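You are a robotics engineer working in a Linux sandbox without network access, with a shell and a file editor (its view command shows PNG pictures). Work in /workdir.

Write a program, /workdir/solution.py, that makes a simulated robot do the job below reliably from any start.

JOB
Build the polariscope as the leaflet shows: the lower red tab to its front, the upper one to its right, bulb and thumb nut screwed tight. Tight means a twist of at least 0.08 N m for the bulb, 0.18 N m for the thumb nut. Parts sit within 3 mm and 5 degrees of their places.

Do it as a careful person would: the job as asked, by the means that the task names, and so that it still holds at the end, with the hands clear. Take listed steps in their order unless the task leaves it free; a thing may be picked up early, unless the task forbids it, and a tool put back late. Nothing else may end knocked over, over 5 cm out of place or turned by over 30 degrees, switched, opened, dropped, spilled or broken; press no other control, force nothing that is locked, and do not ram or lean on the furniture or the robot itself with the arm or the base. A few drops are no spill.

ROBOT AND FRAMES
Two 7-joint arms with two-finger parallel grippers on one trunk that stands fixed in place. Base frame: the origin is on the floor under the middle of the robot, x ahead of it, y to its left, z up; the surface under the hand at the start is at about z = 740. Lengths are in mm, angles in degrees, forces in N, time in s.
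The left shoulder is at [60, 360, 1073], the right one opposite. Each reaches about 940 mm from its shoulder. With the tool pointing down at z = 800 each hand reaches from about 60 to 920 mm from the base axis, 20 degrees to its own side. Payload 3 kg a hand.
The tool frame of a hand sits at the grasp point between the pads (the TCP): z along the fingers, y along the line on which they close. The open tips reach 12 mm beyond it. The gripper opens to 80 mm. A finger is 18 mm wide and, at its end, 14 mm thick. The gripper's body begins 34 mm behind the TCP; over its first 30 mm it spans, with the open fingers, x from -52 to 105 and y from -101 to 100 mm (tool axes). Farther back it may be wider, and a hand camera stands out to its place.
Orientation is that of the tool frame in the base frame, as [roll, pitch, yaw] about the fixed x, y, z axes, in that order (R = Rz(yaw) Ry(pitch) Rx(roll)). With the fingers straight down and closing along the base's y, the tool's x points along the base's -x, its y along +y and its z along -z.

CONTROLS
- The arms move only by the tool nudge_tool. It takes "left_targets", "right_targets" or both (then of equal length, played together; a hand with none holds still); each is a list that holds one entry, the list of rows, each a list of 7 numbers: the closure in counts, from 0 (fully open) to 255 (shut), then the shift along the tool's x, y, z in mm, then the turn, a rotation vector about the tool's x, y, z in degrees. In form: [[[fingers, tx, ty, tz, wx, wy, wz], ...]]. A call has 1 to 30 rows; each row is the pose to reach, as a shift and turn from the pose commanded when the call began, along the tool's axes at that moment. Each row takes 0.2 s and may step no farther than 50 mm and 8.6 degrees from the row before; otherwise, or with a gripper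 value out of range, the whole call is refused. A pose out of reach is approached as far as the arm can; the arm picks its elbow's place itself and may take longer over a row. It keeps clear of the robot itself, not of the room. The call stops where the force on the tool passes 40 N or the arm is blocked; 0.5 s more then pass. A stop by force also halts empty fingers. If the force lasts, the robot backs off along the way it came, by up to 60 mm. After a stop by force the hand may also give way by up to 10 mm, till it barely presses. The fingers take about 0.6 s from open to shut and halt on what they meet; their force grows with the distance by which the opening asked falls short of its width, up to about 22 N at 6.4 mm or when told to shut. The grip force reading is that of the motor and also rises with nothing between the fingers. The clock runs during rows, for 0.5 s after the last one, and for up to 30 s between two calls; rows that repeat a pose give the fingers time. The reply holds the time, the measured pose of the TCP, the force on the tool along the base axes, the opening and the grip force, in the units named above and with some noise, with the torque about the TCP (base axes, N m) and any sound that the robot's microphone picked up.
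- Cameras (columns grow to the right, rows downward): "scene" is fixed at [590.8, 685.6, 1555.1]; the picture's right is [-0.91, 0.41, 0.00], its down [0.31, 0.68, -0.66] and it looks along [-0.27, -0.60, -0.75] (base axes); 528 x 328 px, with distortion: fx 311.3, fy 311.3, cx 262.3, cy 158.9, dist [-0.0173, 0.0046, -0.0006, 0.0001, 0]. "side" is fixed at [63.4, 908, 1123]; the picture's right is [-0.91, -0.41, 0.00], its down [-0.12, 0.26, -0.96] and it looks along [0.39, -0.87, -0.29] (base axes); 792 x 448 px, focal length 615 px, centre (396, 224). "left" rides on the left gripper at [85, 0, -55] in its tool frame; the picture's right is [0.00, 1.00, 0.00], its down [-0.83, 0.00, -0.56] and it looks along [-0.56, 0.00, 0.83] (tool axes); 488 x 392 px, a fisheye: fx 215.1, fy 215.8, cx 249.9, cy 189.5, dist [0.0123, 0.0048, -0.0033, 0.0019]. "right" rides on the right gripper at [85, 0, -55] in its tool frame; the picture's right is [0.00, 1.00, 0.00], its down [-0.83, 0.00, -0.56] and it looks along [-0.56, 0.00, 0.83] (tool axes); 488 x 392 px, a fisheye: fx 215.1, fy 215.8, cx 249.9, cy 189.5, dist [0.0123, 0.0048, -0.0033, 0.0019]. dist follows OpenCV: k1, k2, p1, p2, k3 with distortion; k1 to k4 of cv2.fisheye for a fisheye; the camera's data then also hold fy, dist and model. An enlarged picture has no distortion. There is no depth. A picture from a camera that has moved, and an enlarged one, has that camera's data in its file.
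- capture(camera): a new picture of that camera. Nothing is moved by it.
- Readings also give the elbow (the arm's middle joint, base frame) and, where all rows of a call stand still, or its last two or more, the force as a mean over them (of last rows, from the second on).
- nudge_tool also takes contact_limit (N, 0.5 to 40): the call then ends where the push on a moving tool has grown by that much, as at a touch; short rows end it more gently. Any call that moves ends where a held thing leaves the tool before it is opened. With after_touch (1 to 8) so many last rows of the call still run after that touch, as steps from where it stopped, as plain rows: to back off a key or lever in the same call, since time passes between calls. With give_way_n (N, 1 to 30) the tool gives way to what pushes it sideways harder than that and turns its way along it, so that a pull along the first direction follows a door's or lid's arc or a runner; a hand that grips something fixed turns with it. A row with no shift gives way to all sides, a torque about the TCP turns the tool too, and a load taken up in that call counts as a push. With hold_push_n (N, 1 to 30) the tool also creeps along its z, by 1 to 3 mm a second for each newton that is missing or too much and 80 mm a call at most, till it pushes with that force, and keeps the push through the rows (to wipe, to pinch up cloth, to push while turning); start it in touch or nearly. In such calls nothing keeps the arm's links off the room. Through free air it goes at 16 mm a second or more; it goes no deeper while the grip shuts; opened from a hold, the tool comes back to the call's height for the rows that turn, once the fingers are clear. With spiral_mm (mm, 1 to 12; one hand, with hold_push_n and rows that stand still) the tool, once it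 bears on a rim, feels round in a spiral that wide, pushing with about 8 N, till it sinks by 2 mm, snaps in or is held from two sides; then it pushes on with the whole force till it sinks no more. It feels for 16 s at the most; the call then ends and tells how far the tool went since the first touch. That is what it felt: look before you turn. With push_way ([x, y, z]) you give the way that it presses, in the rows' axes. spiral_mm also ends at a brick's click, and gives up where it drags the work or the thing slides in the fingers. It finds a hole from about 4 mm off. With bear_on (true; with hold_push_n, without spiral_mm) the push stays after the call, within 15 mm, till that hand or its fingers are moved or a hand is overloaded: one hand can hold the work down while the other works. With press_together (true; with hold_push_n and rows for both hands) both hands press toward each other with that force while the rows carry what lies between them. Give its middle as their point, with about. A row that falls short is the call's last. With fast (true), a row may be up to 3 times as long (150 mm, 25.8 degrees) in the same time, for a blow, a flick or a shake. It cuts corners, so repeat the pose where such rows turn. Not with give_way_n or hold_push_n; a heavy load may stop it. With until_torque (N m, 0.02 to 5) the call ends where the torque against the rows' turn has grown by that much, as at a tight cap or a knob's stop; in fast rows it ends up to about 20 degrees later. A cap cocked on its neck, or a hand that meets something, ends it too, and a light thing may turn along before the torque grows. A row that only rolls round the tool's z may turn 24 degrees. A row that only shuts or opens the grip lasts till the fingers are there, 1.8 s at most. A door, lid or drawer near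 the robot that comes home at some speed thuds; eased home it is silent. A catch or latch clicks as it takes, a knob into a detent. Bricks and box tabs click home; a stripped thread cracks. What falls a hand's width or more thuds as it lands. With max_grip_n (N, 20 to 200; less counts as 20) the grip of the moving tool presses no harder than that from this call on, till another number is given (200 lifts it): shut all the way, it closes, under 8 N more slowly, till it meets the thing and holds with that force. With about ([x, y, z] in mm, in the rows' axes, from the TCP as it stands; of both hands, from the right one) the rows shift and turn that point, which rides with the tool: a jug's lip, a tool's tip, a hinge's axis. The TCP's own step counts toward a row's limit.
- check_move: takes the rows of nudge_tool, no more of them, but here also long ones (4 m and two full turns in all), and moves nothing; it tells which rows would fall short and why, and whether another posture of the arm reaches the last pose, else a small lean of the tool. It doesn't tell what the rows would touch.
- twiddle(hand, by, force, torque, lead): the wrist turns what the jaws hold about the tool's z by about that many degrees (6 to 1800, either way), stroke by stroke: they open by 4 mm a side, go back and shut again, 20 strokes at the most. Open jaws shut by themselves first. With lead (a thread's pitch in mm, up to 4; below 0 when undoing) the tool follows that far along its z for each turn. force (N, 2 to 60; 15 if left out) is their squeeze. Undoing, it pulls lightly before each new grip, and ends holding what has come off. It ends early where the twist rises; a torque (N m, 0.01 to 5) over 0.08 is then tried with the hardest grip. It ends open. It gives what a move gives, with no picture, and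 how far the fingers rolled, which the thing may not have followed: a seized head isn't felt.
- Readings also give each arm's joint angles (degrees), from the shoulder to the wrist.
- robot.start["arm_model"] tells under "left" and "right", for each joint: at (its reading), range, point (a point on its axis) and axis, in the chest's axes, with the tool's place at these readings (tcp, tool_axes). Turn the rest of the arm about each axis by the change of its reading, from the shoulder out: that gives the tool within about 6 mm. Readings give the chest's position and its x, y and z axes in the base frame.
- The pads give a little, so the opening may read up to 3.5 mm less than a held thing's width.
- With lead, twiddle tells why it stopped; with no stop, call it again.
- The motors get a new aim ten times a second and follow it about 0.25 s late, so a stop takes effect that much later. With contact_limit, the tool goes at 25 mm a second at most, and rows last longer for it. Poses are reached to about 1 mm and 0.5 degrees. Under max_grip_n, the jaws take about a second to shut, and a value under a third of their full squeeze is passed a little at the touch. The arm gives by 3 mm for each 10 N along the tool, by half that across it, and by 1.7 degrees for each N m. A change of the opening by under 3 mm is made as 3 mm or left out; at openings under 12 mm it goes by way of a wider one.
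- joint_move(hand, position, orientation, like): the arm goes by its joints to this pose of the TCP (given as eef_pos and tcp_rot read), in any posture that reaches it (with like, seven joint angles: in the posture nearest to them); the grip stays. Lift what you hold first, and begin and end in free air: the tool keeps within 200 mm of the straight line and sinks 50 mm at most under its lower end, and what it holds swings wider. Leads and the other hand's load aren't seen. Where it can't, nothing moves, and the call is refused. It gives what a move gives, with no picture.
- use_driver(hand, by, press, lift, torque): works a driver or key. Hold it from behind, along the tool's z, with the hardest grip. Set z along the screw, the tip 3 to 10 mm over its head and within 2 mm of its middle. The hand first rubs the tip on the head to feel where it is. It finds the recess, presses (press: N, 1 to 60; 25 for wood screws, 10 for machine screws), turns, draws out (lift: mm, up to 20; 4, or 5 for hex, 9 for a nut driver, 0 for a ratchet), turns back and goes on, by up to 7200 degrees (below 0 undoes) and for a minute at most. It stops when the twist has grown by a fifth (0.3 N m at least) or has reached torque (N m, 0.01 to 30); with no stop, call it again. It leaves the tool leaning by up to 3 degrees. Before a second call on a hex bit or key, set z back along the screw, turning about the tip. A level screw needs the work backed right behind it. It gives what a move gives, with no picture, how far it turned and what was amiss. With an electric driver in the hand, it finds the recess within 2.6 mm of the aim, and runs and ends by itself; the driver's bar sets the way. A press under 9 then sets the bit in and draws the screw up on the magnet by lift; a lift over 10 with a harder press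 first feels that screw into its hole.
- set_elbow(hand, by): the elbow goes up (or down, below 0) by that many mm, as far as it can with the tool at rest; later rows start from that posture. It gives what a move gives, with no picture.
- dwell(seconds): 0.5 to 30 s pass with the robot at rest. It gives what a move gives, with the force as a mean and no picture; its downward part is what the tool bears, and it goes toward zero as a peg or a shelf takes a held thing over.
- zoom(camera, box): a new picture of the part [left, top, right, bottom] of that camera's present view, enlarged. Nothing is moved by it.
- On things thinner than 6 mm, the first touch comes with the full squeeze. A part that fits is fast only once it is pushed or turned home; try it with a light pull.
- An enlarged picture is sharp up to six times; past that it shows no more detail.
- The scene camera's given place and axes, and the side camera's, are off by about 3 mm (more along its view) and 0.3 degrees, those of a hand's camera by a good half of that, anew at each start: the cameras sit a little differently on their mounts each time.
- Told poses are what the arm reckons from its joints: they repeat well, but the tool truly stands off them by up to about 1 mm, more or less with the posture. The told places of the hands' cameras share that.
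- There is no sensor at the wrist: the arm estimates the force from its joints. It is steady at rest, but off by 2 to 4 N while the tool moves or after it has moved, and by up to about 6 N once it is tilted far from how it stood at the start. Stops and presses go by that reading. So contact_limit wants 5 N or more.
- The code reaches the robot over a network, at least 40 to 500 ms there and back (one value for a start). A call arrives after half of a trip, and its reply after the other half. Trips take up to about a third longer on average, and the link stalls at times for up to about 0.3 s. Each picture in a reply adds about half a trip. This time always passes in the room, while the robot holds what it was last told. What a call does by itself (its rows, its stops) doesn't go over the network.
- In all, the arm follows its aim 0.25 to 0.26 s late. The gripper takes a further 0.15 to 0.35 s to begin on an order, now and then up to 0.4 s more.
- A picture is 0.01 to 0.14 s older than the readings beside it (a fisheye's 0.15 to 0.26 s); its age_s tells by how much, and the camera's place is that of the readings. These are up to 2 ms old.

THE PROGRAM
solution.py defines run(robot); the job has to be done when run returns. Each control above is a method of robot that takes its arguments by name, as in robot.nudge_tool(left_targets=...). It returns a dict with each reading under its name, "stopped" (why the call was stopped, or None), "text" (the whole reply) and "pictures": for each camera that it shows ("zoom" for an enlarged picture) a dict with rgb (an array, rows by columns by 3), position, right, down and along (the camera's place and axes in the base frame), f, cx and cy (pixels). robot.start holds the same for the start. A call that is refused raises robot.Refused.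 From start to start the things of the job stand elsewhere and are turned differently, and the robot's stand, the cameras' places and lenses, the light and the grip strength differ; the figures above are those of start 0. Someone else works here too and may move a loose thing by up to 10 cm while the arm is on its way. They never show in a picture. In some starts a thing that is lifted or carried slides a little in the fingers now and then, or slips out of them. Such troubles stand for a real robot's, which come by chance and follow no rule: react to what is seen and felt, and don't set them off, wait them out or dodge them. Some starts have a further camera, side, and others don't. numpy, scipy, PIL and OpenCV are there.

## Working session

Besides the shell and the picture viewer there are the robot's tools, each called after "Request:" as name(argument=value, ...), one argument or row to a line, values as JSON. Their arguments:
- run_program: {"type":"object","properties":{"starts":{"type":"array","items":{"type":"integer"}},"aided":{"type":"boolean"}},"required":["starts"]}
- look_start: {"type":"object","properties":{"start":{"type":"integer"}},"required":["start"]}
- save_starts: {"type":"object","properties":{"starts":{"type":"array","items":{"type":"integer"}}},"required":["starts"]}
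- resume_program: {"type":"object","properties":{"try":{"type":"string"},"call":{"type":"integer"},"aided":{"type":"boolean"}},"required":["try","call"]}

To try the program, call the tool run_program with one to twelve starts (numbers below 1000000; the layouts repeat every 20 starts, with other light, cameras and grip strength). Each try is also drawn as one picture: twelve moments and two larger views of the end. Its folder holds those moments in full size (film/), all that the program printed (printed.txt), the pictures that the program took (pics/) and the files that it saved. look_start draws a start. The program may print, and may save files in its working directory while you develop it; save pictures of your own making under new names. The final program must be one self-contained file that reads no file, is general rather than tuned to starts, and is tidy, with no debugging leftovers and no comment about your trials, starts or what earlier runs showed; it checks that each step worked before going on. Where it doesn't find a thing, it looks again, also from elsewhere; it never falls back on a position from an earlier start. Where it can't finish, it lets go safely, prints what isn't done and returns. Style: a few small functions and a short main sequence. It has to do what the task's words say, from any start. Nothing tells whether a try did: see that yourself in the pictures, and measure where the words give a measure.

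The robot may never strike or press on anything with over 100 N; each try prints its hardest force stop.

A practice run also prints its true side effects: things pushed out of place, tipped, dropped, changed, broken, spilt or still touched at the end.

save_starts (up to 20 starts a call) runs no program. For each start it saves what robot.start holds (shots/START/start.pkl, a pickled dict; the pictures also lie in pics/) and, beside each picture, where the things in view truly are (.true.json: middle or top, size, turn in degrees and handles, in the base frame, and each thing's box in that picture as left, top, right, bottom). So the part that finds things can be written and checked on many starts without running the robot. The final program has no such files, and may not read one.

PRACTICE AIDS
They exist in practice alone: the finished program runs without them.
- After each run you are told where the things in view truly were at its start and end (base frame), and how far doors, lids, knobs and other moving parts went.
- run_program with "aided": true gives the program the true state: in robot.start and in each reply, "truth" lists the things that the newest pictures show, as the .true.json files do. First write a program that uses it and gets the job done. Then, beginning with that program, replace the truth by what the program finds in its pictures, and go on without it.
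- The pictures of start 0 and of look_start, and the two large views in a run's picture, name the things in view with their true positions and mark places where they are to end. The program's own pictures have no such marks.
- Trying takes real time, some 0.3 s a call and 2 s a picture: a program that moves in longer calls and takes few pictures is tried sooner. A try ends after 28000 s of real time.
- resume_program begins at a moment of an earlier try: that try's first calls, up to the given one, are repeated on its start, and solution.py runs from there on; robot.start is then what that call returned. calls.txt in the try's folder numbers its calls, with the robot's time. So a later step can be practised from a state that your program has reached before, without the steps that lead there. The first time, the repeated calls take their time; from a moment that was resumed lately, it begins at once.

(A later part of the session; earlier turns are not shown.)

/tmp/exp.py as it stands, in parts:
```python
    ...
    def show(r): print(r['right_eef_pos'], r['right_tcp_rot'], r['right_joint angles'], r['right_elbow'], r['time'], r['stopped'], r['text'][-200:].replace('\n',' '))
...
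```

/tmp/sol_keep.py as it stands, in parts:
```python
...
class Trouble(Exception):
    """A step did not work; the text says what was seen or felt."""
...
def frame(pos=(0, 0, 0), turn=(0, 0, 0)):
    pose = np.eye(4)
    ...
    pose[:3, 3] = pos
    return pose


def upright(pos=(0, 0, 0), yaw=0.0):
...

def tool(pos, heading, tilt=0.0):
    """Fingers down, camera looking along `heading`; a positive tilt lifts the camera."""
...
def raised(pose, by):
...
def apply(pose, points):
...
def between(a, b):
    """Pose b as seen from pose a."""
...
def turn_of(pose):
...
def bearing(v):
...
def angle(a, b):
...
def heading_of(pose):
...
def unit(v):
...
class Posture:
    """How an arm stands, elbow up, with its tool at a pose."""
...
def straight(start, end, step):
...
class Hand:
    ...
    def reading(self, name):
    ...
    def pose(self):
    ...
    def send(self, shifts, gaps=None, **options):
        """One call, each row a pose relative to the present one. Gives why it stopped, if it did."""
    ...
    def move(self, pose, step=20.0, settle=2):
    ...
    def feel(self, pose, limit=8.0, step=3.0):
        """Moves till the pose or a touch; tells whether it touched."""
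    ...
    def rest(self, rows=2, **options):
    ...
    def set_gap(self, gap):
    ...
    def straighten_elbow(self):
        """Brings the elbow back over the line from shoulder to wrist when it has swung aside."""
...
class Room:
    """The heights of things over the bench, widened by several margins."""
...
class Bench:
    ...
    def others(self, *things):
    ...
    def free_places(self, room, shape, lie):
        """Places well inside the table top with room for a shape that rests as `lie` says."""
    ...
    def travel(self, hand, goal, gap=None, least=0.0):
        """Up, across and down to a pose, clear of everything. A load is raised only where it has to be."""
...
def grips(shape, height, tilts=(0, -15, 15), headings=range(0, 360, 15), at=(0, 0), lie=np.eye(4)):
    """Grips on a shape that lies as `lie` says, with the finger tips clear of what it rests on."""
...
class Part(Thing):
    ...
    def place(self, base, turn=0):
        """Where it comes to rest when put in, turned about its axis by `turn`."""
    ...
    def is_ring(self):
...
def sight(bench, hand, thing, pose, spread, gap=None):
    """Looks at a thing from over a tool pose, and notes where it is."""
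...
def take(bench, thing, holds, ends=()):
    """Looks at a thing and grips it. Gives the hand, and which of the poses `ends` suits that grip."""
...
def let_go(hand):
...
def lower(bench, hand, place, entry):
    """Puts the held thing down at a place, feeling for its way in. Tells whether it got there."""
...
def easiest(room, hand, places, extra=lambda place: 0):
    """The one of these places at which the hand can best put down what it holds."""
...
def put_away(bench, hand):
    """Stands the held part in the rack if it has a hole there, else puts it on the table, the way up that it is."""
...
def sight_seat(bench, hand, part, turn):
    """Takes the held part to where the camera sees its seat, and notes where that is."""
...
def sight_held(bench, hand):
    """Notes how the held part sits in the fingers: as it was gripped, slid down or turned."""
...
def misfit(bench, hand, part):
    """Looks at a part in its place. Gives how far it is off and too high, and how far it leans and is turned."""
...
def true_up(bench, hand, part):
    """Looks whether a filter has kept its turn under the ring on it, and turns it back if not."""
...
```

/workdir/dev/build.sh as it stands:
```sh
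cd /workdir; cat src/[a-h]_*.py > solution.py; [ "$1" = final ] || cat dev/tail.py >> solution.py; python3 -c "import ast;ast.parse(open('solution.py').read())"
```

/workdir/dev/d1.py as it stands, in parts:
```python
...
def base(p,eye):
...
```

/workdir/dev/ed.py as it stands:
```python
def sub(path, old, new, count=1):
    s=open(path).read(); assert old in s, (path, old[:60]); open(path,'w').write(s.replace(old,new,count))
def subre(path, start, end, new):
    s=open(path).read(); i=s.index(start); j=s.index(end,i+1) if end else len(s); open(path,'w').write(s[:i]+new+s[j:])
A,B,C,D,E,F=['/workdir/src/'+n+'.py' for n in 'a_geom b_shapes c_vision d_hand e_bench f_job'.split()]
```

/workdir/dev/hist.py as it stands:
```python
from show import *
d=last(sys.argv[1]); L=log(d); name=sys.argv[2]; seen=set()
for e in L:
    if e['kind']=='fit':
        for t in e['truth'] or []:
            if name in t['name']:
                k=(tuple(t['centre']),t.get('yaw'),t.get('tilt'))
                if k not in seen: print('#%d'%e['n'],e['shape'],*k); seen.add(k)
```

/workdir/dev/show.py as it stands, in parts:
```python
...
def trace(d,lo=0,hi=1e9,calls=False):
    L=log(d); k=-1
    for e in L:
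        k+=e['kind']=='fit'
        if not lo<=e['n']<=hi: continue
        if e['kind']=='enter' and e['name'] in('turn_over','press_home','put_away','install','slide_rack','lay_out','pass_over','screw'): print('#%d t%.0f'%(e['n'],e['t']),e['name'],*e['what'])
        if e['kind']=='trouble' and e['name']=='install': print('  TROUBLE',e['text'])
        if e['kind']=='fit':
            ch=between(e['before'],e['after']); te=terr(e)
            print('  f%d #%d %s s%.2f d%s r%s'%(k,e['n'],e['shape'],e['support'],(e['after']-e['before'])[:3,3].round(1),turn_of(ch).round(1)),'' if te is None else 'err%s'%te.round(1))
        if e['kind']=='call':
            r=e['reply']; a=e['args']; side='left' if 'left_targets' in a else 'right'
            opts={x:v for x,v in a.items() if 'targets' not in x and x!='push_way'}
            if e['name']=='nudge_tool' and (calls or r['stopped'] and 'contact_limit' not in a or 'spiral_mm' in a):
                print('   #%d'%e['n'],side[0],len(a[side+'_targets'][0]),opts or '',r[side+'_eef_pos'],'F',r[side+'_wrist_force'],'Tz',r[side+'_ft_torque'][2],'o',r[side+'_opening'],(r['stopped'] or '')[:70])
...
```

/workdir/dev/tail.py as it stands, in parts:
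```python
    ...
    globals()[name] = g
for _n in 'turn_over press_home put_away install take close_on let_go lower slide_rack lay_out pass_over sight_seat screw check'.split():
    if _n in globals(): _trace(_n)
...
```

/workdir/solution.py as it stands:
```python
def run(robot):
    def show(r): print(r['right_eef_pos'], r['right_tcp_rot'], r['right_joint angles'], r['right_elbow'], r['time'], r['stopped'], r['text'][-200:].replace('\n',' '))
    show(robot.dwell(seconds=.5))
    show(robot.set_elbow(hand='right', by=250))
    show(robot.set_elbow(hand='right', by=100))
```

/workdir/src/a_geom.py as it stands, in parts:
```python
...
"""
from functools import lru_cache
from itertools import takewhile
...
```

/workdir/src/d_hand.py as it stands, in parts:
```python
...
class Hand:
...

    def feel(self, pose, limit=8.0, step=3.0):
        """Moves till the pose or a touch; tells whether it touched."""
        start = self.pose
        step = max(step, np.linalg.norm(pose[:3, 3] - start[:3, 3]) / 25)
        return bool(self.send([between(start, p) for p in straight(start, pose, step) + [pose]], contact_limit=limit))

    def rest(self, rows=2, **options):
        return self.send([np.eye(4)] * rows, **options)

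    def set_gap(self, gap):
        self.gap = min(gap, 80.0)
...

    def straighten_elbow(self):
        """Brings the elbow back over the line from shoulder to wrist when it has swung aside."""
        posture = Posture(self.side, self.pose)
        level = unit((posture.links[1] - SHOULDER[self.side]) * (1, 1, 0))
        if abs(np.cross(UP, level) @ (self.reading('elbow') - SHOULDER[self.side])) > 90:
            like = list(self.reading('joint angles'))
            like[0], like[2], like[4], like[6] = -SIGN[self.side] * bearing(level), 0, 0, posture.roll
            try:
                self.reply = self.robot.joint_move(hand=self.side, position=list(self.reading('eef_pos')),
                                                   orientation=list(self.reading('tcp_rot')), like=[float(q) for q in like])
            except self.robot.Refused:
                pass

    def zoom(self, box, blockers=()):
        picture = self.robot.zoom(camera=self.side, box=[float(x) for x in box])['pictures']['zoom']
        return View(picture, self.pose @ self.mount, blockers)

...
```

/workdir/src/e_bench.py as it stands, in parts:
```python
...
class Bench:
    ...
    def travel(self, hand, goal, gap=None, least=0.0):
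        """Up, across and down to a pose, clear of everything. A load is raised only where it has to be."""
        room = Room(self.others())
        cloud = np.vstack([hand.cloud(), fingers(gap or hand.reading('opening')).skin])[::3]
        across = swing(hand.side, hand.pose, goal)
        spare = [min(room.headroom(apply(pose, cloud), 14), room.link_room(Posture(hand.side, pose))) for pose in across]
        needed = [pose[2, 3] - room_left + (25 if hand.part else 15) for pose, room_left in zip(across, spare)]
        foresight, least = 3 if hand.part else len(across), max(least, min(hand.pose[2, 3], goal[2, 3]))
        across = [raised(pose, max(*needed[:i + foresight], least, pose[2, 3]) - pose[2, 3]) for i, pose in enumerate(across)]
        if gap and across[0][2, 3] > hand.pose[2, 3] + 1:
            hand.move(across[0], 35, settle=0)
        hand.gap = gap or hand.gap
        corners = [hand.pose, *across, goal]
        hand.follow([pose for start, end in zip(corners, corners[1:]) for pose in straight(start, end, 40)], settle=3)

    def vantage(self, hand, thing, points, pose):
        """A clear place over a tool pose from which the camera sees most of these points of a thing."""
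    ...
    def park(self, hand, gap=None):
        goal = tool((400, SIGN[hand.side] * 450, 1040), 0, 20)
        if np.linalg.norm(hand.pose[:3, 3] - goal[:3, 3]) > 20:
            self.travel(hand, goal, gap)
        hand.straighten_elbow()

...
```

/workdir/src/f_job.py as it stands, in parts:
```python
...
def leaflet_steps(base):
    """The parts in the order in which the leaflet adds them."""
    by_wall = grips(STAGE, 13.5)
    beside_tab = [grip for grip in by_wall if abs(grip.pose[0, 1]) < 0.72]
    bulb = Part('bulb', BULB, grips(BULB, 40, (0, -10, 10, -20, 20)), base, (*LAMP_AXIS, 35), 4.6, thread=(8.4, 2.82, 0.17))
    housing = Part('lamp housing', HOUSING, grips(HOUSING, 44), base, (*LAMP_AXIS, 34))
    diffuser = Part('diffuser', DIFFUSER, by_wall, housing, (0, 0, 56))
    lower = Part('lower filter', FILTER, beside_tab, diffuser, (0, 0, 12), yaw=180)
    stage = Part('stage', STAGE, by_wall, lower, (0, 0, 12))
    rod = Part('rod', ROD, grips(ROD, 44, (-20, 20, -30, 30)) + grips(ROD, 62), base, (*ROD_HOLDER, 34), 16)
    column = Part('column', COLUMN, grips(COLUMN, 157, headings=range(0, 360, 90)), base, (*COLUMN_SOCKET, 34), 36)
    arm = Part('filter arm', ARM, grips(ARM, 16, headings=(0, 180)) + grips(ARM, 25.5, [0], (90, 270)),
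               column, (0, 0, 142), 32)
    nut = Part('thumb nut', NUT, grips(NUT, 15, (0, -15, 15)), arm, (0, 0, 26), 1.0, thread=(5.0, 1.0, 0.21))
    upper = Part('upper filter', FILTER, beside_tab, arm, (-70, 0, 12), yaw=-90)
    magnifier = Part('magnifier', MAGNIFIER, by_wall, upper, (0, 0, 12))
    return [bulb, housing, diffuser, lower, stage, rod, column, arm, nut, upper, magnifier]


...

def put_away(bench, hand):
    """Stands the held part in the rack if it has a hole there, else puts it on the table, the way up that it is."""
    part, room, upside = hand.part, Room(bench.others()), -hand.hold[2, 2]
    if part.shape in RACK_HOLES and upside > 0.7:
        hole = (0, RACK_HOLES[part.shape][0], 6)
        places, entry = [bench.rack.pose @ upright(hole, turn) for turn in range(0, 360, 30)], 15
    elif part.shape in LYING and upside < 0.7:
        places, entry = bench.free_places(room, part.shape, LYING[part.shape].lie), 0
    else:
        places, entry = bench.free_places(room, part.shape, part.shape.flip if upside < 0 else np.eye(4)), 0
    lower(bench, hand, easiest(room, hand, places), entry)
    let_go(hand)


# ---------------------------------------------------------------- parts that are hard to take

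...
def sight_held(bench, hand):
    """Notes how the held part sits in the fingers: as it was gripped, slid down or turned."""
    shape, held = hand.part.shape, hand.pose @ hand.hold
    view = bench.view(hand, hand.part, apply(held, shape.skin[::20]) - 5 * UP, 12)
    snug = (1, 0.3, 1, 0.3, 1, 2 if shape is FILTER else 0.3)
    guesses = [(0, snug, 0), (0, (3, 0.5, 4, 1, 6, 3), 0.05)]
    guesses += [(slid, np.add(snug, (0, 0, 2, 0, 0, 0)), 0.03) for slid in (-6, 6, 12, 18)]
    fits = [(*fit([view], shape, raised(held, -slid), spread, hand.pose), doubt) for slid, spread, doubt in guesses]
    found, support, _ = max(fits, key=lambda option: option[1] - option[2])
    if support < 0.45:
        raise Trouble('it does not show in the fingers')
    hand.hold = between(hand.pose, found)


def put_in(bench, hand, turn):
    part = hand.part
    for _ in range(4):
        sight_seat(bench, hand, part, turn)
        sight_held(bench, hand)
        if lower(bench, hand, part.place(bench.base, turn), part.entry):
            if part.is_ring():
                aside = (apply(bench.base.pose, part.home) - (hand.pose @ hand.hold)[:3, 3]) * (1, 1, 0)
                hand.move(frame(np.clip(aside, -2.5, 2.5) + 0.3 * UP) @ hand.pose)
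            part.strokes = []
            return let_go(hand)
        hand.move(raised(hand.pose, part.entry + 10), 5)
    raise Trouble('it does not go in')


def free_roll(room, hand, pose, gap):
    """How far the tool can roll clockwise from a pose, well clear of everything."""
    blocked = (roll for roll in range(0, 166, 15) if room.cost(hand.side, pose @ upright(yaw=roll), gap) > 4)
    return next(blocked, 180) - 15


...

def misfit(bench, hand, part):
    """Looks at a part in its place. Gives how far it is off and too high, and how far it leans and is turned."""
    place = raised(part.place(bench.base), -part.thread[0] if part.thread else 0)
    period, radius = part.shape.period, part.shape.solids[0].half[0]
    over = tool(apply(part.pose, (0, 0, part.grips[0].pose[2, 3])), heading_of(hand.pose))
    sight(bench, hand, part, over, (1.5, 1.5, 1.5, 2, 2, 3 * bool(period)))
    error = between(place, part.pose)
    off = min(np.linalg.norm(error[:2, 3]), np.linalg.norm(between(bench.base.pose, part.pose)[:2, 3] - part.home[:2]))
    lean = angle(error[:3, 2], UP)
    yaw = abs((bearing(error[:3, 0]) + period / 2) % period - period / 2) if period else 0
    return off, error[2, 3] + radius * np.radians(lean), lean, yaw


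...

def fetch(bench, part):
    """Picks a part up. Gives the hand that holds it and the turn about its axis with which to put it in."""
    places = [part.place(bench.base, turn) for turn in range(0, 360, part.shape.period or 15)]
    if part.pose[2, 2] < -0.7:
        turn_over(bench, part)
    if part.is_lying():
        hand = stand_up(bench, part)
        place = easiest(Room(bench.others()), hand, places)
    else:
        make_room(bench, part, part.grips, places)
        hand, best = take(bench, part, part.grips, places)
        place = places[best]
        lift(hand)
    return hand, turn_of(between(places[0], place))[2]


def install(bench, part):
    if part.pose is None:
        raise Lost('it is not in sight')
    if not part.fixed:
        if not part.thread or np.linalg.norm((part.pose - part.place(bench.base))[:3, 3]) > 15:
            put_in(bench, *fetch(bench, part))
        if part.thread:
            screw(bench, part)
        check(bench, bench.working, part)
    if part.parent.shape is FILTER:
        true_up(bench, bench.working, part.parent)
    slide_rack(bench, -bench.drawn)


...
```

```bash
cd /workdir && python3 - <<'EOF'
import sys; sys.path.insert(0,'dev')
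from ed import *
subre(D,'    def feel(','    def rest(','''    def feel(self, pose, limit=8.0, step=3.0):
        """Moves till the pose or a touch, and leaves no push on what it met. Tells whether the touch stopped it."""
        start = self.pose
        step = max(step, np.linalg.norm(pose[:3, 3] - start[:3, 3]) / 25)
        stopped = self.send([between(start, p) for p in straight(start, pose, step) + [pose]], contact_limit=limit)
        if not stopped and self.pose[2, 3] > pose[2, 3] + 1:
            self.send([between(pose, raised(pose, self.pose[2, 3] - pose[2, 3]))] * 2)
        return bool(stopped)

''')
subre(D,'    def straighten_elbow','    def zoom','''    def elbow_aside(self):
        """How far the elbow has swung from over the line between shoulder and wrist."""
        level = unit((Posture(self.side, self.pose).links[1] - SHOULDER[self.side]) * (1, 1, 0))
        return abs(np.cross(UP, level) @ (self.reading('elbow') - SHOULDER[self.side]))

    def raise_elbow(self):
        if self.elbow_aside() > 60:
            self.reply = self.robot.set_elbow(hand=self.side, by=250)

    def unwind(self):
        """In free air: brings the joints back to their plain posture when they have wandered from it."""
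        like, posture = list(self.reading('joint angles')), Posture(self.side, self.pose)
        if self.elbow_aside() > 90 or abs(like[2]) > 50:
            like[0] = -SIGN[self.side] * bearing(posture.links[1] - SHOULDER[self.side])
            like[2], like[4], like[6] = 0, 0, posture.roll
            with suppress(self.robot.Refused):
                self.reply = self.robot.joint_move(hand=self.side, position=list(self.reading('eef_pos')),
                                                   orientation=list(self.reading('tcp_rot')), like=[float(q) for q in like])

''')
sub(A,'from functools','from contextlib import suppress\nfrom functools')
sub(E,'hand.straighten_elbow()','hand.unwind()')
sub(E,'''straight(start, end, 40)], settle=3)
''','''straight(start, end, 40)], settle=3)
        hand.raise_elbow()
''')
sub(F,'by_wall = grips(STAGE, 13.5)','by_wall = grips(STAGE, 15)')
sub(F,"guesses = [(0, snug, 0), (0, (3, 0.5, 4, 1, 6, 3), 0.05)]","guesses = [(0, snug, 0), (0, (3, 0.5, 4, 1, 6, 3), 0.05), (0, (1, 0.5, 1, 6, 6, 3), 0.05)]")
subre(F,'def put_away','# ---------------------------------------------------------------- parts that are hard','''def put_away(bench, hand):
    """Stands the held part in its hole in the rack, or else puts it on the table, the way up that it is."""
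    part, room, upside = hand.part, Room(bench.others()), -hand.hold[2, 2]
    lie = np.eye(4) if upside > 0.7 else LYING[part.shape].lie if part.shape in LYING else part.shape.flip if upside < 0 else np.eye(4)
    places, entry = bench.free_places(room, part.shape, lie), 0
    if part.shape in RACK_HOLES and upside > 0.7:
        hole = (0, RACK_HOLES[part.shape][0], 6)
        with suppress(Trouble):
            places, entry = [easiest(room, hand, [bench.rack.pose @ upright(hole, turn) for turn in range(0, 360, 30)])], 15
    lower(bench, hand, easiest(room, hand, places), entry)
    let_go(hand)


''')
subre(F,'def put_in','def free_roll','''def centre(bench, hand):
    """Shifts and turns the held ring on its seat to the middle of its place, and lets go."""
    part, held = hand.part, hand.pose @ hand.hold
    aside = np.clip((apply(bench.base.pose, part.home) - held[:3, 3]) * (1, 1, 0), -2.5, 2.5)
    turn = turn_of(between(held, part.place(bench.base)))[2] if part.shape.period else 0
    hand.move(frame(aside + 0.3 * UP) @ held @ upright(yaw=turn) @ np.linalg.inv(hand.hold))
    let_go(hand)


def put_in(bench, hand, turn):
    part = hand.part
    for _ in range(4):
        sight_seat(bench, hand, part, turn)
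        sight_held(bench, hand)
        if lower(bench, hand, part.place(bench.base, turn), part.entry):
            part.strokes = []
            return centre(bench, hand) if part.is_ring() else let_go(hand)
        hand.move(raised(hand.pose, part.entry + 10), 5)
    raise Trouble('it does not go in')


''')
subre(F,'def misfit','def fetch','''def misfit(bench, part):
    """Looks at a part in its place. Gives how far it is off its seat and off its place over the base,
    how much too high it is, and how far it leans and is turned."""
    hand, period, radius = bench.working, part.shape.period, part.shape.solids[0].half[0]
    over = tool(apply(part.pose, (0, 0, part.grips[0].pose[2, 3])), heading_of(hand.pose))
    sight(bench, hand, part, over, (1.5, 1.5, 1.5, 2, 2, 3 * bool(period)))
    error = between(raised(part.place(bench.base), -part.thread[0] if part.thread else 0), part.pose)
    aside = between(bench.base.pose, part.pose)[:2, 3] - part.home[:2]
    lean = angle(error[:3, 2], UP)
    yaw = abs((bearing(error[:3, 0]) + period / 2) % period - period / 2) if period else 0
    return np.linalg.norm(error[:2, 3]), np.linalg.norm(aside), error[2, 3] + radius * np.radians(lean), lean, yaw


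def press_home(bench, part):
    """Presses with shut fingers on the high side of a ring that sits askew."""
    hand, spot = bench.working, apply(part.pose, part.shape.flip[:3, 3]) - 24 * unit(part.pose[:3, 2] * (1, 1, 0))
    hand.set_gap(0)
    bench.travel(hand, tool(spot + 24 * UP, heading_of(hand.pose)))
    hand.feel(raised(hand.pose, -20), 8, 1.5)


def set_right(bench, part):
    centre(bench, take(bench, part, part.grips)[0])


def check(bench, part):
    """Makes sure that a part sits in its place. A ring that nearly does is pressed home or set right."""
    for mendable in (part.is_ring(), part.is_ring(), False):
        off, aside, high, lean, yaw = misfit(bench, part)
        if mendable and off < 4 and high > 1.8:
            press_home(bench, part)
        elif mendable and off < 4 and (aside > 2.2 or yaw > 2.5):
            set_right(bench, part)
        else:
            break
    if min(off, aside) > 2.8 or high > 2.4 or lean > 4.5 or yaw > 4:
        raise Trouble(f'it sits {off:.1f} mm off and {high:.1f} mm high, leaning by {lean:.1f} and turned by {yaw:.1f} degrees')
    part.fixed = part.parent.fixed = True
    part.level()


def check_tab(bench, part):
    """Looks whether a filter has kept its turn under the ring on it, and turns it back if not."""
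    for _ in range(3):
        sight(bench, bench.working, part, tool(apply(part.pose, (0, 0, 14)), 0), (1.5, 1.5, 0.5, 0.2, 0.2, 5))
        part.level()
        if abs(turn_of(between(part.pose, part.place(bench.base)))[2]) < 3:
            return
        set_right(bench, part)
    raise Trouble(f'the tab of the {part.name} does not stay in its place')


''')
sub(F,'check(bench, bench.working, part)','check(bench, part)')
sub(F,'true_up(bench, bench.working, part.parent)','check_tab(bench, part.parent)')
EOF
sed -i "s/'turn_over press_home/'set_right set_aside turn_over press_home/; s/ slide_rack lay_out/ slide_rack/" dev/tail.py
python3 - <<'EOF'
s=open('/workdir/dev/show.py').read()
s=s.replace("'slide_rack','lay_out'","'set_right','set_aside'")
s=s.replace("        if e['kind']=='fit':\n            ch=","        if e['kind']=='fit' and e['support']>=max(x['support'] for x in L if x['kind']=='fit' and x['n']==e['n']):\n            ch=")
open('/workdir/dev/show.py','w').write(s)
EOF
sh dev/build.sh; python3 dev/show.py c 5 268 290 | cut -c1-150; python3 dev/show.py t 19 20 60 | cut -c1-150;  python3 dev/show.py t 4 48 75 | cut -c1-150
```

```text
runs/028_start5
   #268 r 20  [398.5, -448.7, 1039.6] F [1.2, -1.6, 1.3] Tz -0.03 o 40.0 
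   #269 l 17  [561.4, 154.8, 808.2] F [-0.2, 1.4, -0.1] Tz 0.05 o 72.9 
  f95 #270 FILTER s0.87 d[ 2.5  0.8 -0.6] r[ 0.   0.  -0.2] err[ 0.3  0.4 -0.6]
   #271 l 6  [538.7, 140.1, 788.4] F [-1.2, 1.0, 0.4] Tz 0.05 o 72.9 
   #272 l 13 {'contact_limit': 8.0} [539.1, 140.3, 752.5] F [-2.9, 0.7, 1.0] Tz 0.16 o 72.9 
   #273 l 2  [539.2, 140.7, 752.6] F [-2.0, 0.4, 0.8] Tz 0.09 o 57.0 
   #274 l 5  [539.0, 140.5, 777.2] F [-1.2, -0.1, -1.1] Tz -0.05 o 57.0 
   #275 l 24  [511.2, -17.6, 972.3] F [-1.2, 1.6, -0.4] Tz 0.14 o 57.0 
   #276 l 11  [500.3, -73.5, 972.6] F [-0.4, 1.0, -1.0] Tz -0.03 o 57.0 
  f97 #277 ARM s0.77 d[ 1.4  0.9 -0.4] r[ 0.  -0.2  0.8] err[-0.2  1.  -0.4]
  f99 #278 FILTER s0.83 d[0.4 0.4 0.3] r[ 0.1  0.3 -1.2] err[-0.4  0.5 -0.6]
   #279 l 7  [543.6, -31.6, 964.0] F [-0.7, 0.3, 0.9] Tz 0.05 o 57.0 
   #280 l 5 {'contact_limit': 8.0} [543.4, -31.4, 949.6] F [-1.7, 0.7, 2.0] Tz 0.16 o 57.0 
   #281 l 8 {'contact_limit': 8.0} [543.5, -31.8, 939.9] F [-1.8, -0.3, 6.7] Tz 0.03 o 57.0 
   #282 l 3  [544.4, -31.2, 940.2] F [-2.7, -0.8, 7.4] Tz -0.01 o 57.0 
   #283 l 2  [544.2, -31.3, 940.2] F [-0.2, -0.2, 1.2] Tz -0.01 o 71.8 
   #284 l 7  [525.0, -51.3, 993.0] F [-1.3, -0.2, 0.6] Tz 0.02 o 71.8 
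  f104 #285 FILTER s0.80 d[-2.9  2.8 -0.1] r[ 0.7 -0.1  1.9] err[ 0.2  0.4 -0. ]
  TROUBLE it sits 3.6 mm off and 0.1 mm high, leaning by 0.9 and turned by 1.7 degrees
#285 t713 install upper filter
   #286 l 18  [564.2, -48.3, 995.4] F [-3.4, 0.4, -0.4] Tz -0.06 o 71.8 
  f105 #287 FILTER s0.81 d[ 0.2  0.2 -0.3] r[-0.2  0.  -0.1] err[ 0.3  0.6 -0.4]
   #288 l 7  [541.9, -27.7, 975.2] F [-1.4, -0.5, 1.8] Tz 0.17 o 71.8 
   #289 l 13 {'contact_limit': 8.0} [542.4, -28.1, 940.8] F [-1.5, 0.2, 0.2] Tz 0.13 o 71.8 
   #290 l 2  [542.5, -28.1, 940.8] F [-1.5, -0.1, -0.2] Tz 0.13 o 57.0 
runs/028_start19
  f3 #21 RACK s0.77 d[ 1.5  1.  -0.7] r[-0.1 -0.  -0.3] err[ 0.2  0.3 -0.7]
  f4 #30 BULB s0.92 d[ 1.   0.5 -0.3] r[ 0.1 -0.  -0. ] err[20.8 48.  -0.3]
  f5 #42 RACK s0.82 d[ 1.2 -0.5  0.2] r[ 0.  -0.   0.2] err[ 1.7  0.9 -1. ]
  f6 #51 BULB s0.00 d[0. 0. 0.] r[-0.  0.  0.] err[39.  78.5 -0.2]
  TROUBLE the bulb is not where it was
runs/028_start4
   #51 r 22 {'until_torque': 0.17} [594.7, -79.6, 814.5] F [-3.4, -0.9, 0.4] Tz -0.12 o 25.1 stopped in row 18 (right hand): the torque grew by the am
   #55 r 22 {'until_torque': 0.17} [595.0, -79.3, 814.5] F [0.0, 0.4, -0.8] Tz 0.07 o 25.1 stopped in row 3 (right hand): the torque grew by the amoun
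   #59 r 22 {'until_torque': 0.17} [594.9, -79.5, 814.6] F [-1.0, 1.3, 0.2] Tz -0.09 o 25.1 stopped in row 3 (right hand): the torque grew by the amou
  f11 #62 BULB s0.87 d[-0.3 -0.1 -0.3] r[0.1 0.2 0. ] err[-0.4  0.4 -0.7]
#62 t156 install lamp housing
  f12 #64 HOUSING s0.04 d[-4.9 -2.2 -0.2] r[ 0. -0.  0.] err[67.4  4.1 -0.2]
  TROUBLE the lamp housing is not where it was
#75 t189 install lamp housing
```

```bash
cd /workdir && python3 dev/show.py c 19 30 53 | cut -c1-120; python3 dev/show.py s 19 4 6 7; python3 dev/hist.py 19 bulb | head -8
```

```text
runs/028_start19
  f4 #30 BULB s0.92 d[ 1.   0.5 -0.3] r[ 0.1 -0.  -0. ] err[20.8 48.  -0.3]
   #31 r 6  [658.5, -113.1, 791.9] F [1.3, 0.2, -0.6] Tz 0.07 o 47.0 
   #32 r 13 {'contact_limit': 8.0} [658.1, -112.9, 756.8] F [0.5, 1.3, -0.4] Tz 0.02 o 47.0 
   #33 r 2  [658.2, -112.9, 756.9] F [0.6, 1.3, -0.3] Tz 0.02 o 30.4 
   #34 r 5  [657.9, -112.4, 781.6] F [0.8, -0.1, -0.8] Tz -0.1 o 30.4 
   #35 r 24  [457.6, -300.3, 887.6] F [0.5, 0.7, 0.0] Tz -0.18 o 30.4 
   #36 r 6  [458.1, -300.1, 775.0] F [0.6, -0.2, -0.1] Tz -0.1 o 30.4 
   #37 r 5 {'contact_limit': 8.0} [457.5, -299.2, 760.1] F [1.2, 1.2, -0.3] Tz 0.08 o 30.1 
   #38 r 5 {'contact_limit': 8.0} [458.0, -300.0, 756.8] F [1.6, 0.7, 0.1] Tz 0.08 o 30.1 stopped in row 5 (right hand):
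   #39 r 2  [458.0, -299.9, 756.7] F [1.5, 0.8, 0.0] Tz 0.07 o 45.1 
   #40 r 5  [458.3, -300.3, 914.7] F [1.1, -0.6, -0.5] Tz 0.03 o 45.1 
   #41 r 14  [588.6, -290.1, 907.6] F [0.9, -0.3, -0.7] Tz 0.04 o 75.2 
  f5 #42 RACK s0.82 d[ 1.2 -0.5  0.2] r[ 0.  -0.   0.2] err[ 1.7  0.9 -1. ]
   #43 r 11  [589.5, -321.8, 790.7] F [1.1, -0.2, -0.3] Tz -0.05 o 75.2 
   #44 r 13 {'contact_limit': 8.0} [589.4, -320.3, 756.4] F [0.5, -0.7, -0.1] Tz 0.2 o 75.2 
   #45 r 2  [589.3, -320.3, 756.4] F [0.3, -0.7, 0.0] Tz 0.16 o 59.8 
   #46 r 23  [589.6, -197.9, 756.2] F [0.0, -0.1, 0.0] Tz -0.13 o 59.8 
   #47 r 5  [589.1, -180.6, 756.4] F [1.1, -0.2, 0.2] Tz 0.01 o 59.8 
   #48 r 2  [589.2, -180.5, 756.5] F [1.6, 0.2, -0.2] Tz -0.06 o 74.9 
   #49 r 4  [588.6, -180.8, 864.5] F [0.5, -0.4, -0.6] Tz -0.17 o 74.9 
   #50 r 18  [461.0, -299.6, 811.9] F [0.9, -0.9, -0.7] Tz -0.01 o 29.4 
  f6 #51 BULB s0.00 d[0. 0. 0.] r[-0.  0.  0.] err[39.  78.5 -0.2]
  TROUBLE the bulb is not where it was
   #52 r 13  [400.4, -449.8, 1040.2] F [0.7, 0.2, -0.2] Tz -0.09 o 29.4 
   #53 l 18  [540.1, 40.2, 1059.8] F [-0.2, -1.0, -1.3] Tz -0.14 o 80.0 
#3 pads (661.0, -105.0, 753.0) -23.0 90
#42 RACK (449.0, -301.0, 753.0) 90.0 90
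#51 BULB (410.0, -378.0, 753.0) -89.0 90
#73 BULB (495.0, -9.0, 1012.0) -30.0 52
#83 BASE (571.0, 54.0, 840.0) 14.0 1
#111 BULB (545.0, 70.0, 801.0) 19.0 0
```

View /workdir/pics/sheet.png

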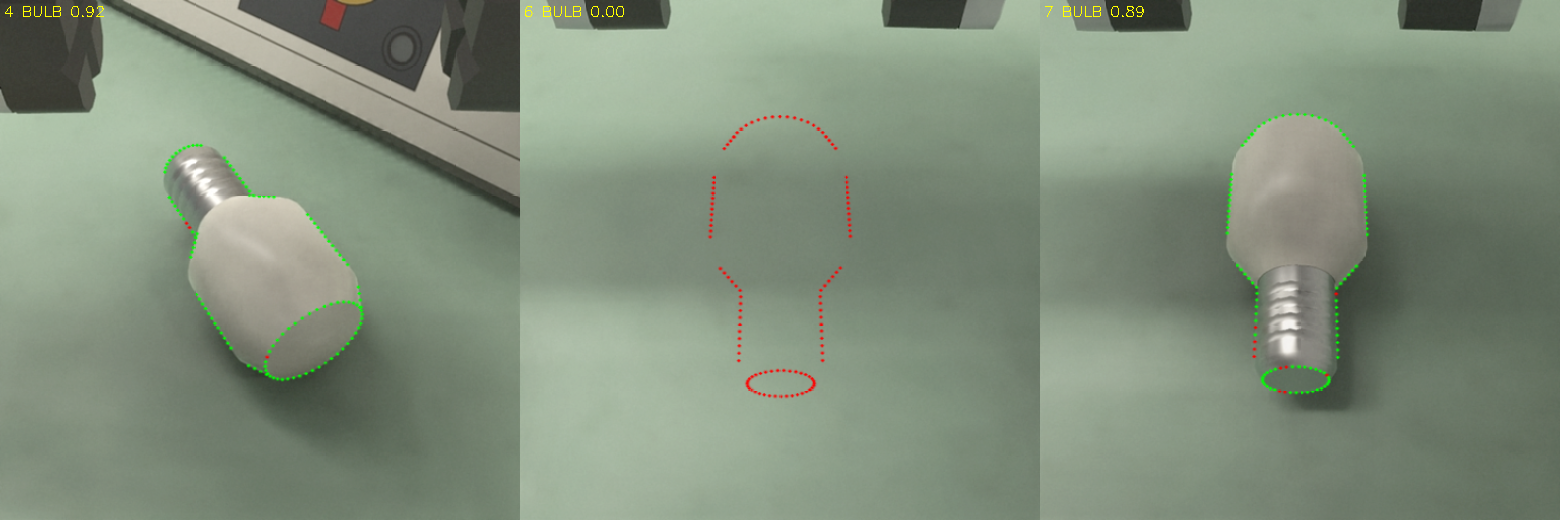

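Request:
run_program(
  starts=[1,39,20,30,37,22,26,27],
  aided=true,
)

```text
start 1: the program ran to its end; ended at 712 s after 298 calls; force stops 0; side effects: none; picture: runs/031_start1/film.png
truly, at the start (base frame, mm): lamp housing middle [507.0, 83.0, 771.0], turned -178.0 degrees; diffuser ring middle [633.0, 203.0, 749.0], turned 134.0 degrees; polarising filter middle [391.0, 125.0, 749.0], turned -14.0 degrees; stage ring middle [289.0, 95.0, 746.0], turned -126.0 degrees; conoscope rod middle [524.0, -345.0, 779.0], turned -98.0 degrees; square column middle [541.0, -221.0, 833.0], turned -98.0 degrees; filter arm middle [408.0, 295.0, 753.0], turned -109.0 degrees; polarising filter middle [326.0, -212.0, 749.0], turned -4.0 degrees; magnifier ring middle [293.0, -23.0, 746.0], turned -103.0 degrees; bulb middle [440.0, -168.0, 753.0], turned 116.0 degrees; thumb nut middle [414.0, -250.0, 748.0], turned -125.0 degrees; parts rack middle [532.0, -285.0, 750.0], turned -98.0 degrees; leaflet middle [710.0, -149.0, 873.0], turned -94.0 degrees; polariscope base middle [470.0, -30.0, 775.0], turned -90.0 degrees; sample bag middle [792.0, 365.0, 750.0], turned -96.0 degrees; sample bag middle [800.0, 490.0, 750.0], turned -83.0 degrees
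truly, at the end (base frame, mm): lamp housing middle [444.0, -31.0, 805.0], turned -148.0 degrees; diffuser ring middle [444.0, -30.0, 839.0], turned 104.0 degrees; polarising filter middle [438.0, -30.0, 851.0], turned -91.0 degrees; stage ring middle [444.0, -31.0, 860.0], turned -141.0 degrees; conoscope rod middle [407.0, -74.0, 807.0], turned -75.0 degrees; square column middle [513.0, -30.0, 861.0], turned -90.0 degrees; filter arm middle [470.0, -30.0, 928.0], turned -90.0 degrees; polarising filter middle [443.0, -37.0, 936.0], turned 0.0 degrees; magnifier ring middle [443.0, -30.0, 945.0], turned -103.0 degrees; bulb middle [444.0, -30.0, 801.0], turned -32.0 degrees; thumb nut middle [512.0, -30.0, 950.0], turned 56.0 degrees; parts rack middle [532.0, -285.0, 750.0], turned -98.0 degrees

start 39: the program ran to its end; ended at 807 s after 313 calls; force stops 0; side effects: none; picture: runs/031_start39/film.png
truly, at the start (base frame, mm): lamp housing middle [626.0, 205.0, 771.0], turned 173.0 degrees; diffuser ring middle [615.0, 323.0, 749.0], turned 6.0 degrees; polarising filter middle [470.0, -71.0, 749.0], turned 89.0 degrees; stage ring middle [435.0, 206.0, 746.0], turned -69.0 degrees; conoscope rod middle [586.0, -227.0, 779.0], turned -91.0 degrees; square column middle [589.0, -102.0, 833.0], turned -91.0 degrees; filter arm middle [654.0, 470.0, 753.0], turned 11.0 degrees; polarising filter middle [396.0, 82.0, 749.0], turned 179.0 degrees; magnifier ring middle [423.0, -218.0, 746.0], turned -89.0 degrees; bulb middle [661.0, -105.0, 753.0], turned -23.0 degrees; thumb nut middle [519.0, -201.0, 748.0], turned -132.0 degrees; parts rack middle [588.0, -167.0, 750.0], turned -91.0 degrees; polariscope base middle [570.0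, 70.0, 775.0], turned -90.0 degrees; leaflet middle [811.0, 58.0, 873.0], turned -90.0 degrees; wipe box middle [910.0, -450.0, 770.0], turned -94.0 degrees
truly, at the end (base frame, mm): lamp housing middle [545.0, 71.0, 805.0], turned 159.0 degrees; diffuser ring middle [545.0, 70.0, 839.0], turned -24.0 degrees; polarising filter middle [539.0, 70.0, 851.0], turned -90.0 degrees; stage ring middle [546.0, 70.0, 860.0], turned -69.0 degrees; conoscope rod middle [508.0, 27.0, 807.0], turned -75.0 degrees; square column middle [614.0, 70.0, 861.0], turned -90.0 degrees; filter arm middle [571.0, 70.0, 928.0], turned -90.0 degrees; polarising filter middle [544.0, 63.0, 936.0], turned -2.0 degrees; magnifier ring middle [544.0, 70.0, 946.0], turned -59.0 degrees; bulb middle [545.0, 70.0, 801.0], turned -34.0 degrees; thumb nut middle [613.0, 70.0, 950.0], turned 82.0 degrees; parts rack middle [588.0, -168.0, 750.0], turned -91.0 degrees

start 20: the program ran to its end; ended at 682 s after 297 calls; force stops 0; side effects: none; picture: runs/031_start20/film.png
truly, at the start (base frame, mm): lamp housing middle [310.0, 74.0, 771.0], turned 14.0 degrees; diffuser ring middle [471.0, 254.0, 749.0], turned 77.0 degrees; polarising filter middle [549.0, 109.0, 749.0], turned 47.0 degrees; stage ring middle [358.0, 214.0, 746.0], turned -137.0 degrees; conoscope rod middle [516.0, -331.0, 779.0], turned -80.0 degrees; square column middle [495.0, -208.0, 833.0], turned -80.0 degrees; filter arm middle [459.0, 405.0, 753.0], turned -2.0 degrees; polarising filter middle [283.0, -36.0, 749.0], turned -179.0 degrees; magnifier ring middle [328.0, -325.0, 746.0], turned 165.0 degrees; bulb middle [399.0, -134.0, 753.0], turned 98.0 degrees; thumb nut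 middle [272.0, -220.0, 748.0], turned 24.0 degrees; parts rack middle [506.0, -272.0, 750.0], turned -80.0 degrees; leaflet middle [735.0, 9.0, 873.0], turned -89.0 degrees; polariscope base middle [470.0, -30.0, 775.0], turned -90.0 degrees; sample bag middle [792.0, 365.0, 750.0], turned -96.0 degrees; sample bag middle [800.0, 490.0, 750.0], turned -83.0 degrees
truly, at the end (base frame, mm): lamp housing middle [443.0, -30.0, 805.0], turned 0.0 degrees; diffuser ring middle [444.0, -30.0, 839.0], turned 46.0 degrees; polarising filter middle [443.0, -36.0, 936.0], turned 0.0 degrees; stage ring middle [444.0, -30.0, 860.0], turned -152.0 degrees; conoscope rod middle [407.0, -73.0, 807.0], turned 0.0 degrees; square column middle [513.0, -30.0, 861.0], turned -90.0 degrees; filter arm middle [470.0, -30.0, 928.0], turned -90.0 degrees; polarising filter middle [438.0, -29.0, 851.0], turned -91.0 degrees; magnifier ring middle [443.0, -29.0, 945.0], turned -150.0 degrees; bulb middle [444.0, -30.0, 801.0], turned 2.0 degrees; thumb nut middle [512.0, -30.0, 950.0], turned -139.0 degrees; parts rack middle [506.0, -272.0, 750.0], turned -80.0 degrees

start 30: the program ran to its end; ended at 737 s after 317 calls; force stops 0; side effects: none; picture: runs/031_start30/film.png
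truly, at the start (base frame, mm): lamp housing middle [549.0, 49.0, 771.0], turned 33.0 degrees; diffuser ring middle [477.0, 195.0, 749.0], turned -11.0 degrees; polarising filter middle [350.0, -26.0, 749.0], turned 43.0 degrees; stage ring middle [313.0, 197.0, 746.0], turned 91.0 degrees; conoscope rod middle [549.0, -372.0, 779.0], turned -91.0 degrees; square column middle [552.0, -247.0, 833.0], turned -91.0 degrees; filter arm middle [540.0, 309.0, 753.0], turned 83.0 degrees; polarising filter middle [416.0, -201.0, 749.0], turned 161.0 degrees; magnifier ring middle [353.0, -383.0, 746.0], turned 12.0 degrees; bulb middle [543.0, -191.0, 753.0], turned -94.0 degrees; thumb nut middle [439.0, -398.0, 748.0], turned -34.0 degrees; polariscope base middle [520.0, -80.0, 775.0], turned -90.0 degrees; parts rack middle [550.0, -312.0, 750.0], turned -91.0 degrees; leaflet middle [798.0, -103.0, 873.0], turned -86.0 degrees
truly, at the end (base frame, mm): lamp housing middle [494.0, -81.0, 805.0], turned 18.0 degrees; diffuser ring middle [494.0, -80.0, 839.0], turned -41.0 degrees; polarising filter middle [493.0, -86.0, 937.0], turned -2.0 degrees; stage ring middle [495.0, -80.0, 860.0], turned 61.0 degrees; conoscope rod middle [457.0, -124.0, 807.0], turned -75.0 degrees; square column middle [564.0, -80.0, 861.0], turned -90.0 degrees; filter arm middle [521.0, -80.0, 928.0], turned -90.0 degrees; polarising filter middle [488.0, -80.0, 851.0], turned -88.0 degrees; magnifier ring middle [493.0, -79.0, 946.0], turned 42.0 degrees; bulb middle [495.0, -80.0, 801.0], turned 79.0 degrees; thumb nut middle [563.0, -80.0, 950.0], turned 162.0 degrees; parts rack middle [551.0, -312.0, 750.0], turned -92.0 degrees

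start 37: the program ran to its end; ended at 622 s after 266 calls; force stops 0; side effects: none; picture: runs/031_start37/film.png
truly, at the start (base frame, mm): lamp housing middle [601.0, 116.0, 771.0], turned -150.0 degrees; diffuser ring middle [471.0, 131.0, 749.0], turned 154.0 degrees; polarising filter middle [365.0, 186.0, 749.0], turned -174.0 degrees; stage ring middle [630.0, 237.0, 746.0], turned -88.0 degrees; conoscope rod middle [559.0, -300.0, 779.0], turned -82.0 degrees; square column middle [541.0, -176.0, 833.0], turned -82.0 degrees; filter arm middle [491.0, 273.0, 753.0], turned 122.0 degrees; polarising filter middle [379.0, -189.0, 749.0], turned 17.0 degrees; magnifier ring middle [374.0, -444.0, 746.0], turned -5.0 degrees; bulb middle [550.0, -241.0, 772.0], turned -82.0 degrees; thumb nut middle [470.0, -412.0, 748.0], turned -37.0 degrees; parts rack middle [550.0, -241.0, 750.0], turned -82.0 degrees; leaflet middle [812.0, -4.0, 873.0], turned -95.0 degrees; polariscope base middle [520.0, -30.0, 775.0], turned -90.0 degrees; sample bag middle [842.0, 365.0, 750.0], turned -96.0 degrees; wipe box middle [860.0, -550.0, 770.0], turned -94.0 degrees
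truly, at the end (base frame, mm): lamp housing middle [494.0, -30.0, 805.0], turned -165.0 degrees; diffuser ring middle [494.0, -31.0, 839.0], turned 138.0 degrees; polarising filter middle [488.0, -31.0, 852.0], turned -90.0 degrees; stage ring middle [494.0, -31.0, 861.0], turned -118.0 degrees; conoscope rod middle [458.0, -74.0, 807.0], turned 15.0 degrees; square column middle [563.0, -30.0, 861.0], turned -90.0 degrees; filter arm middle [520.0, -30.0, 928.0], turned -90.0 degrees; polarising filter middle [494.0, -36.0, 936.0], turned 0.0 degrees; magnifier ring middle [493.0, -30.0, 945.0], turned 40.0 degrees; bulb middle [494.0, -30.0, 801.0], turned -11.0 degrees; thumb nut middle [562.0, -30.0, 950.0], turned 165.0 degrees; parts rack middle [550.0, -241.0, 750.0], turned -82.0 degrees

start 22: the program ran to its end; ended at 800 s after 327 calls; force stops 0; side effects: none; picture: runs/031_start22/film.png
truly, at the start (base frame, mm): lamp housing middle [653.0, 8.0, 771.0], turned -174.0 degrees; diffuser ring middle [435.0, 276.0, 749.0], turned 65.0 degrees; polarising filter middle [594.0, 299.0, 749.0], turned 65.0 degrees; stage ring middle [613.0, 126.0, 746.0], turned 96.0 degrees; conoscope rod middle [624.0, -289.0, 779.0], turned -87.0 degrees; square column middle [617.0, -164.0, 833.0], turned -87.0 degrees; filter arm middle [620.0, 403.0, 753.0], turned -78.0 degrees; polarising filter middle [363.0, 109.0, 749.0], turned -82.0 degrees; magnifier ring middle [352.0, -27.0, 746.0], turned 84.0 degrees; bulb middle [452.0, -143.0, 753.0], turned -101.0 degrees; thumb nut middle [549.0, -268.0, 748.0], turned -155.0 degrees; parts rack middle [620.0, -229.0, 750.0], turned -87.0 degrees; polariscope base middle [520.0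, -30.0, 775.0], turned -90.0 degrees; sample bag middle [842.0, 365.0, 750.0], turned -96.0 degrees; leaflet middle [811.0, -63.0, 873.0], turned -93.0 degrees
truly, at the end (base frame, mm): lamp housing middle [495.0, -30.0, 805.0], turned -175.0 degrees; diffuser ring middle [495.0, -31.0, 839.0], turned 36.0 degrees; polarising filter middle [493.0, -36.0, 936.0], turned -1.0 degrees; stage ring middle [495.0, -31.0, 860.0], turned 81.0 degrees; conoscope rod middle [458.0, -73.0, 807.0], turned -75.0 degrees; square column middle [564.0, -30.0, 861.0], turned -90.0 degrees; filter arm middle [521.0, -31.0, 928.0], turned -90.0 degrees; polarising filter middle [489.0, -31.0, 851.0], turned -91.0 degrees; magnifier ring middle [494.0, -30.0, 945.0], turned 67.0 degrees; bulb middle [495.0, -30.0, 801.0], turned -49.0 degrees; thumb nut middle [563.0, -30.0, 950.0], turned 26.0 degrees; parts rack middle [620.0, -229.0, 750.0], turned -87.0 degrees
magnifier: it slipped out of the fingers
magnifier: it slipped out of the fingers

start 26: the program ran to its end; ended at 723 s after 288 calls; force stops 0; side effects: none; picture: runs/031_start26/film.png
truly, at the start (base frame, mm): lamp housing middle [660.0, 167.0, 771.0], turned -17.0 degrees; diffuser ring middle [669.0, 259.0, 749.0], turned -161.0 degrees; polarising filter middle [508.0, 163.0, 749.0], turned -108.0 degrees; stage ring middle [550.0, 306.0, 746.0], turned -87.0 degrees; conoscope rod middle [601.0, -224.0, 779.0], turned -103.0 degrees; square column middle [629.0, -102.0, 833.0], turned -103.0 degrees; filter arm middle [701.0, 360.0, 753.0], turned 74.0 degrees; polarising filter middle [417.0, -39.0, 749.0], turned -141.0 degrees; magnifier ring middle [734.0, -253.0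, 746.0], turned -28.0 degrees; bulb middle [614.0, -165.0, 772.0], turned -103.0 degrees; thumb nut middle [483.0, -360.0, 748.0], turned 137.0 degrees; parts rack middle [614.0, -165.0, 750.0], turned -103.0 degrees; polariscope base middle [620.0, 20.0, 775.0], turned -90.0 degrees; leaflet middle [856.0, 67.0, 873.0], turned -90.0 degrees
truly, at the end (base frame, mm): lamp housing middle [594.0, 20.0, 805.0], turned -32.0 degrees; diffuser ring middle [594.0, 20.0, 839.0], turned -177.0 degrees; polarising filter middle [593.0, 13.0, 936.0], turned -2.0 degrees; stage ring middle [594.0, 19.0, 860.0], turned -116.0 degrees; conoscope rod middle [558.0, -23.0, 807.0], turned -60.0 degrees; square column middle [664.0, 20.0, 861.0], turned -90.0 degrees; filter arm middle [621.0, 20.0, 928.0], turned -90.0 degrees; polarising filter middle [588.0, 20.0, 851.0], turned -90.0 degrees; magnifier ring middle [593.0, 20.0, 945.0], turned -13.0 degrees; bulb middle [595.0, 20.0, 801.0], turned 4.0 degrees; thumb nut middle [663.0, 20.0, 950.0], turned -26.0 degrees
magnifier: it slipped out of the fingers

start 27: the program ran to its end; ended at 611 s after 265 calls; force stops 0; side effects: none; picture: runs/031_start27/film.png
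truly, at the start (base frame, mm): lamp housing middle [439.0, -50.0, 771.0], turned -48.0 degrees; diffuser ring middle [679.0, 177.0, 749.0], turned 159.0 degrees; polarising filter middle [447.0, 180.0, 749.0], turned -164.0 degrees; stage ring middle [438.0, 356.0, 746.0], turned -101.0 degrees; conoscope rod middle [698.0, -267.0, 779.0], turned -79.0 degrees; square column middle [675.0, -144.0, 833.0], turned -79.0 degrees; filter arm middle [659.0, 454.0, 753.0], turned 58.0 degrees; polarising filter middle [516.0, -191.0, 749.0], turned 142.0 degrees; magnifier ring middle [675.0, -401.0, 746.0], turned 43.0 degrees; bulb middle [687.0, -208.0, 772.0], turned -79.0 degrees; thumb nut middle [512.0, -354.0, 748.0], turned 1.0 degrees; polariscope base middle [620.0, 20.0, 775.0], turned -90.0 degrees; parts rack middle [687.0, -208.0, 750.0], turned -79.0 degrees
truly, at the end (base frame, mm): lamp housing middle [594.0, 20.0, 805.0], turned -93.0 degrees; diffuser ring middle [593.0, 21.0, 839.0], turned 144.0 degrees; polarising filter middle [588.0, 20.0, 851.0], turned -90.0 degrees; stage ring middle [594.0, 20.0, 861.0], turned -131.0 degrees; conoscope rod middle [557.0, -23.0, 807.0], turned 15.0 degrees; square column middle [664.0, 20.0, 861.0], turned -90.0 degrees; filter arm middle [621.0, 20.0, 928.0], turned -90.0 degrees; polarising filter middle [594.0, 14.0, 936.0], turned 0.0 degrees; magnifier ring middle [594.0, 20.0, 946.0], turned 73.0 degrees; bulb middle [595.0, 20.0, 801.0], turned -10.0 degrees; thumb nut middle [663.0, 20.0, 950.0], turned -154.0 degrees
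```

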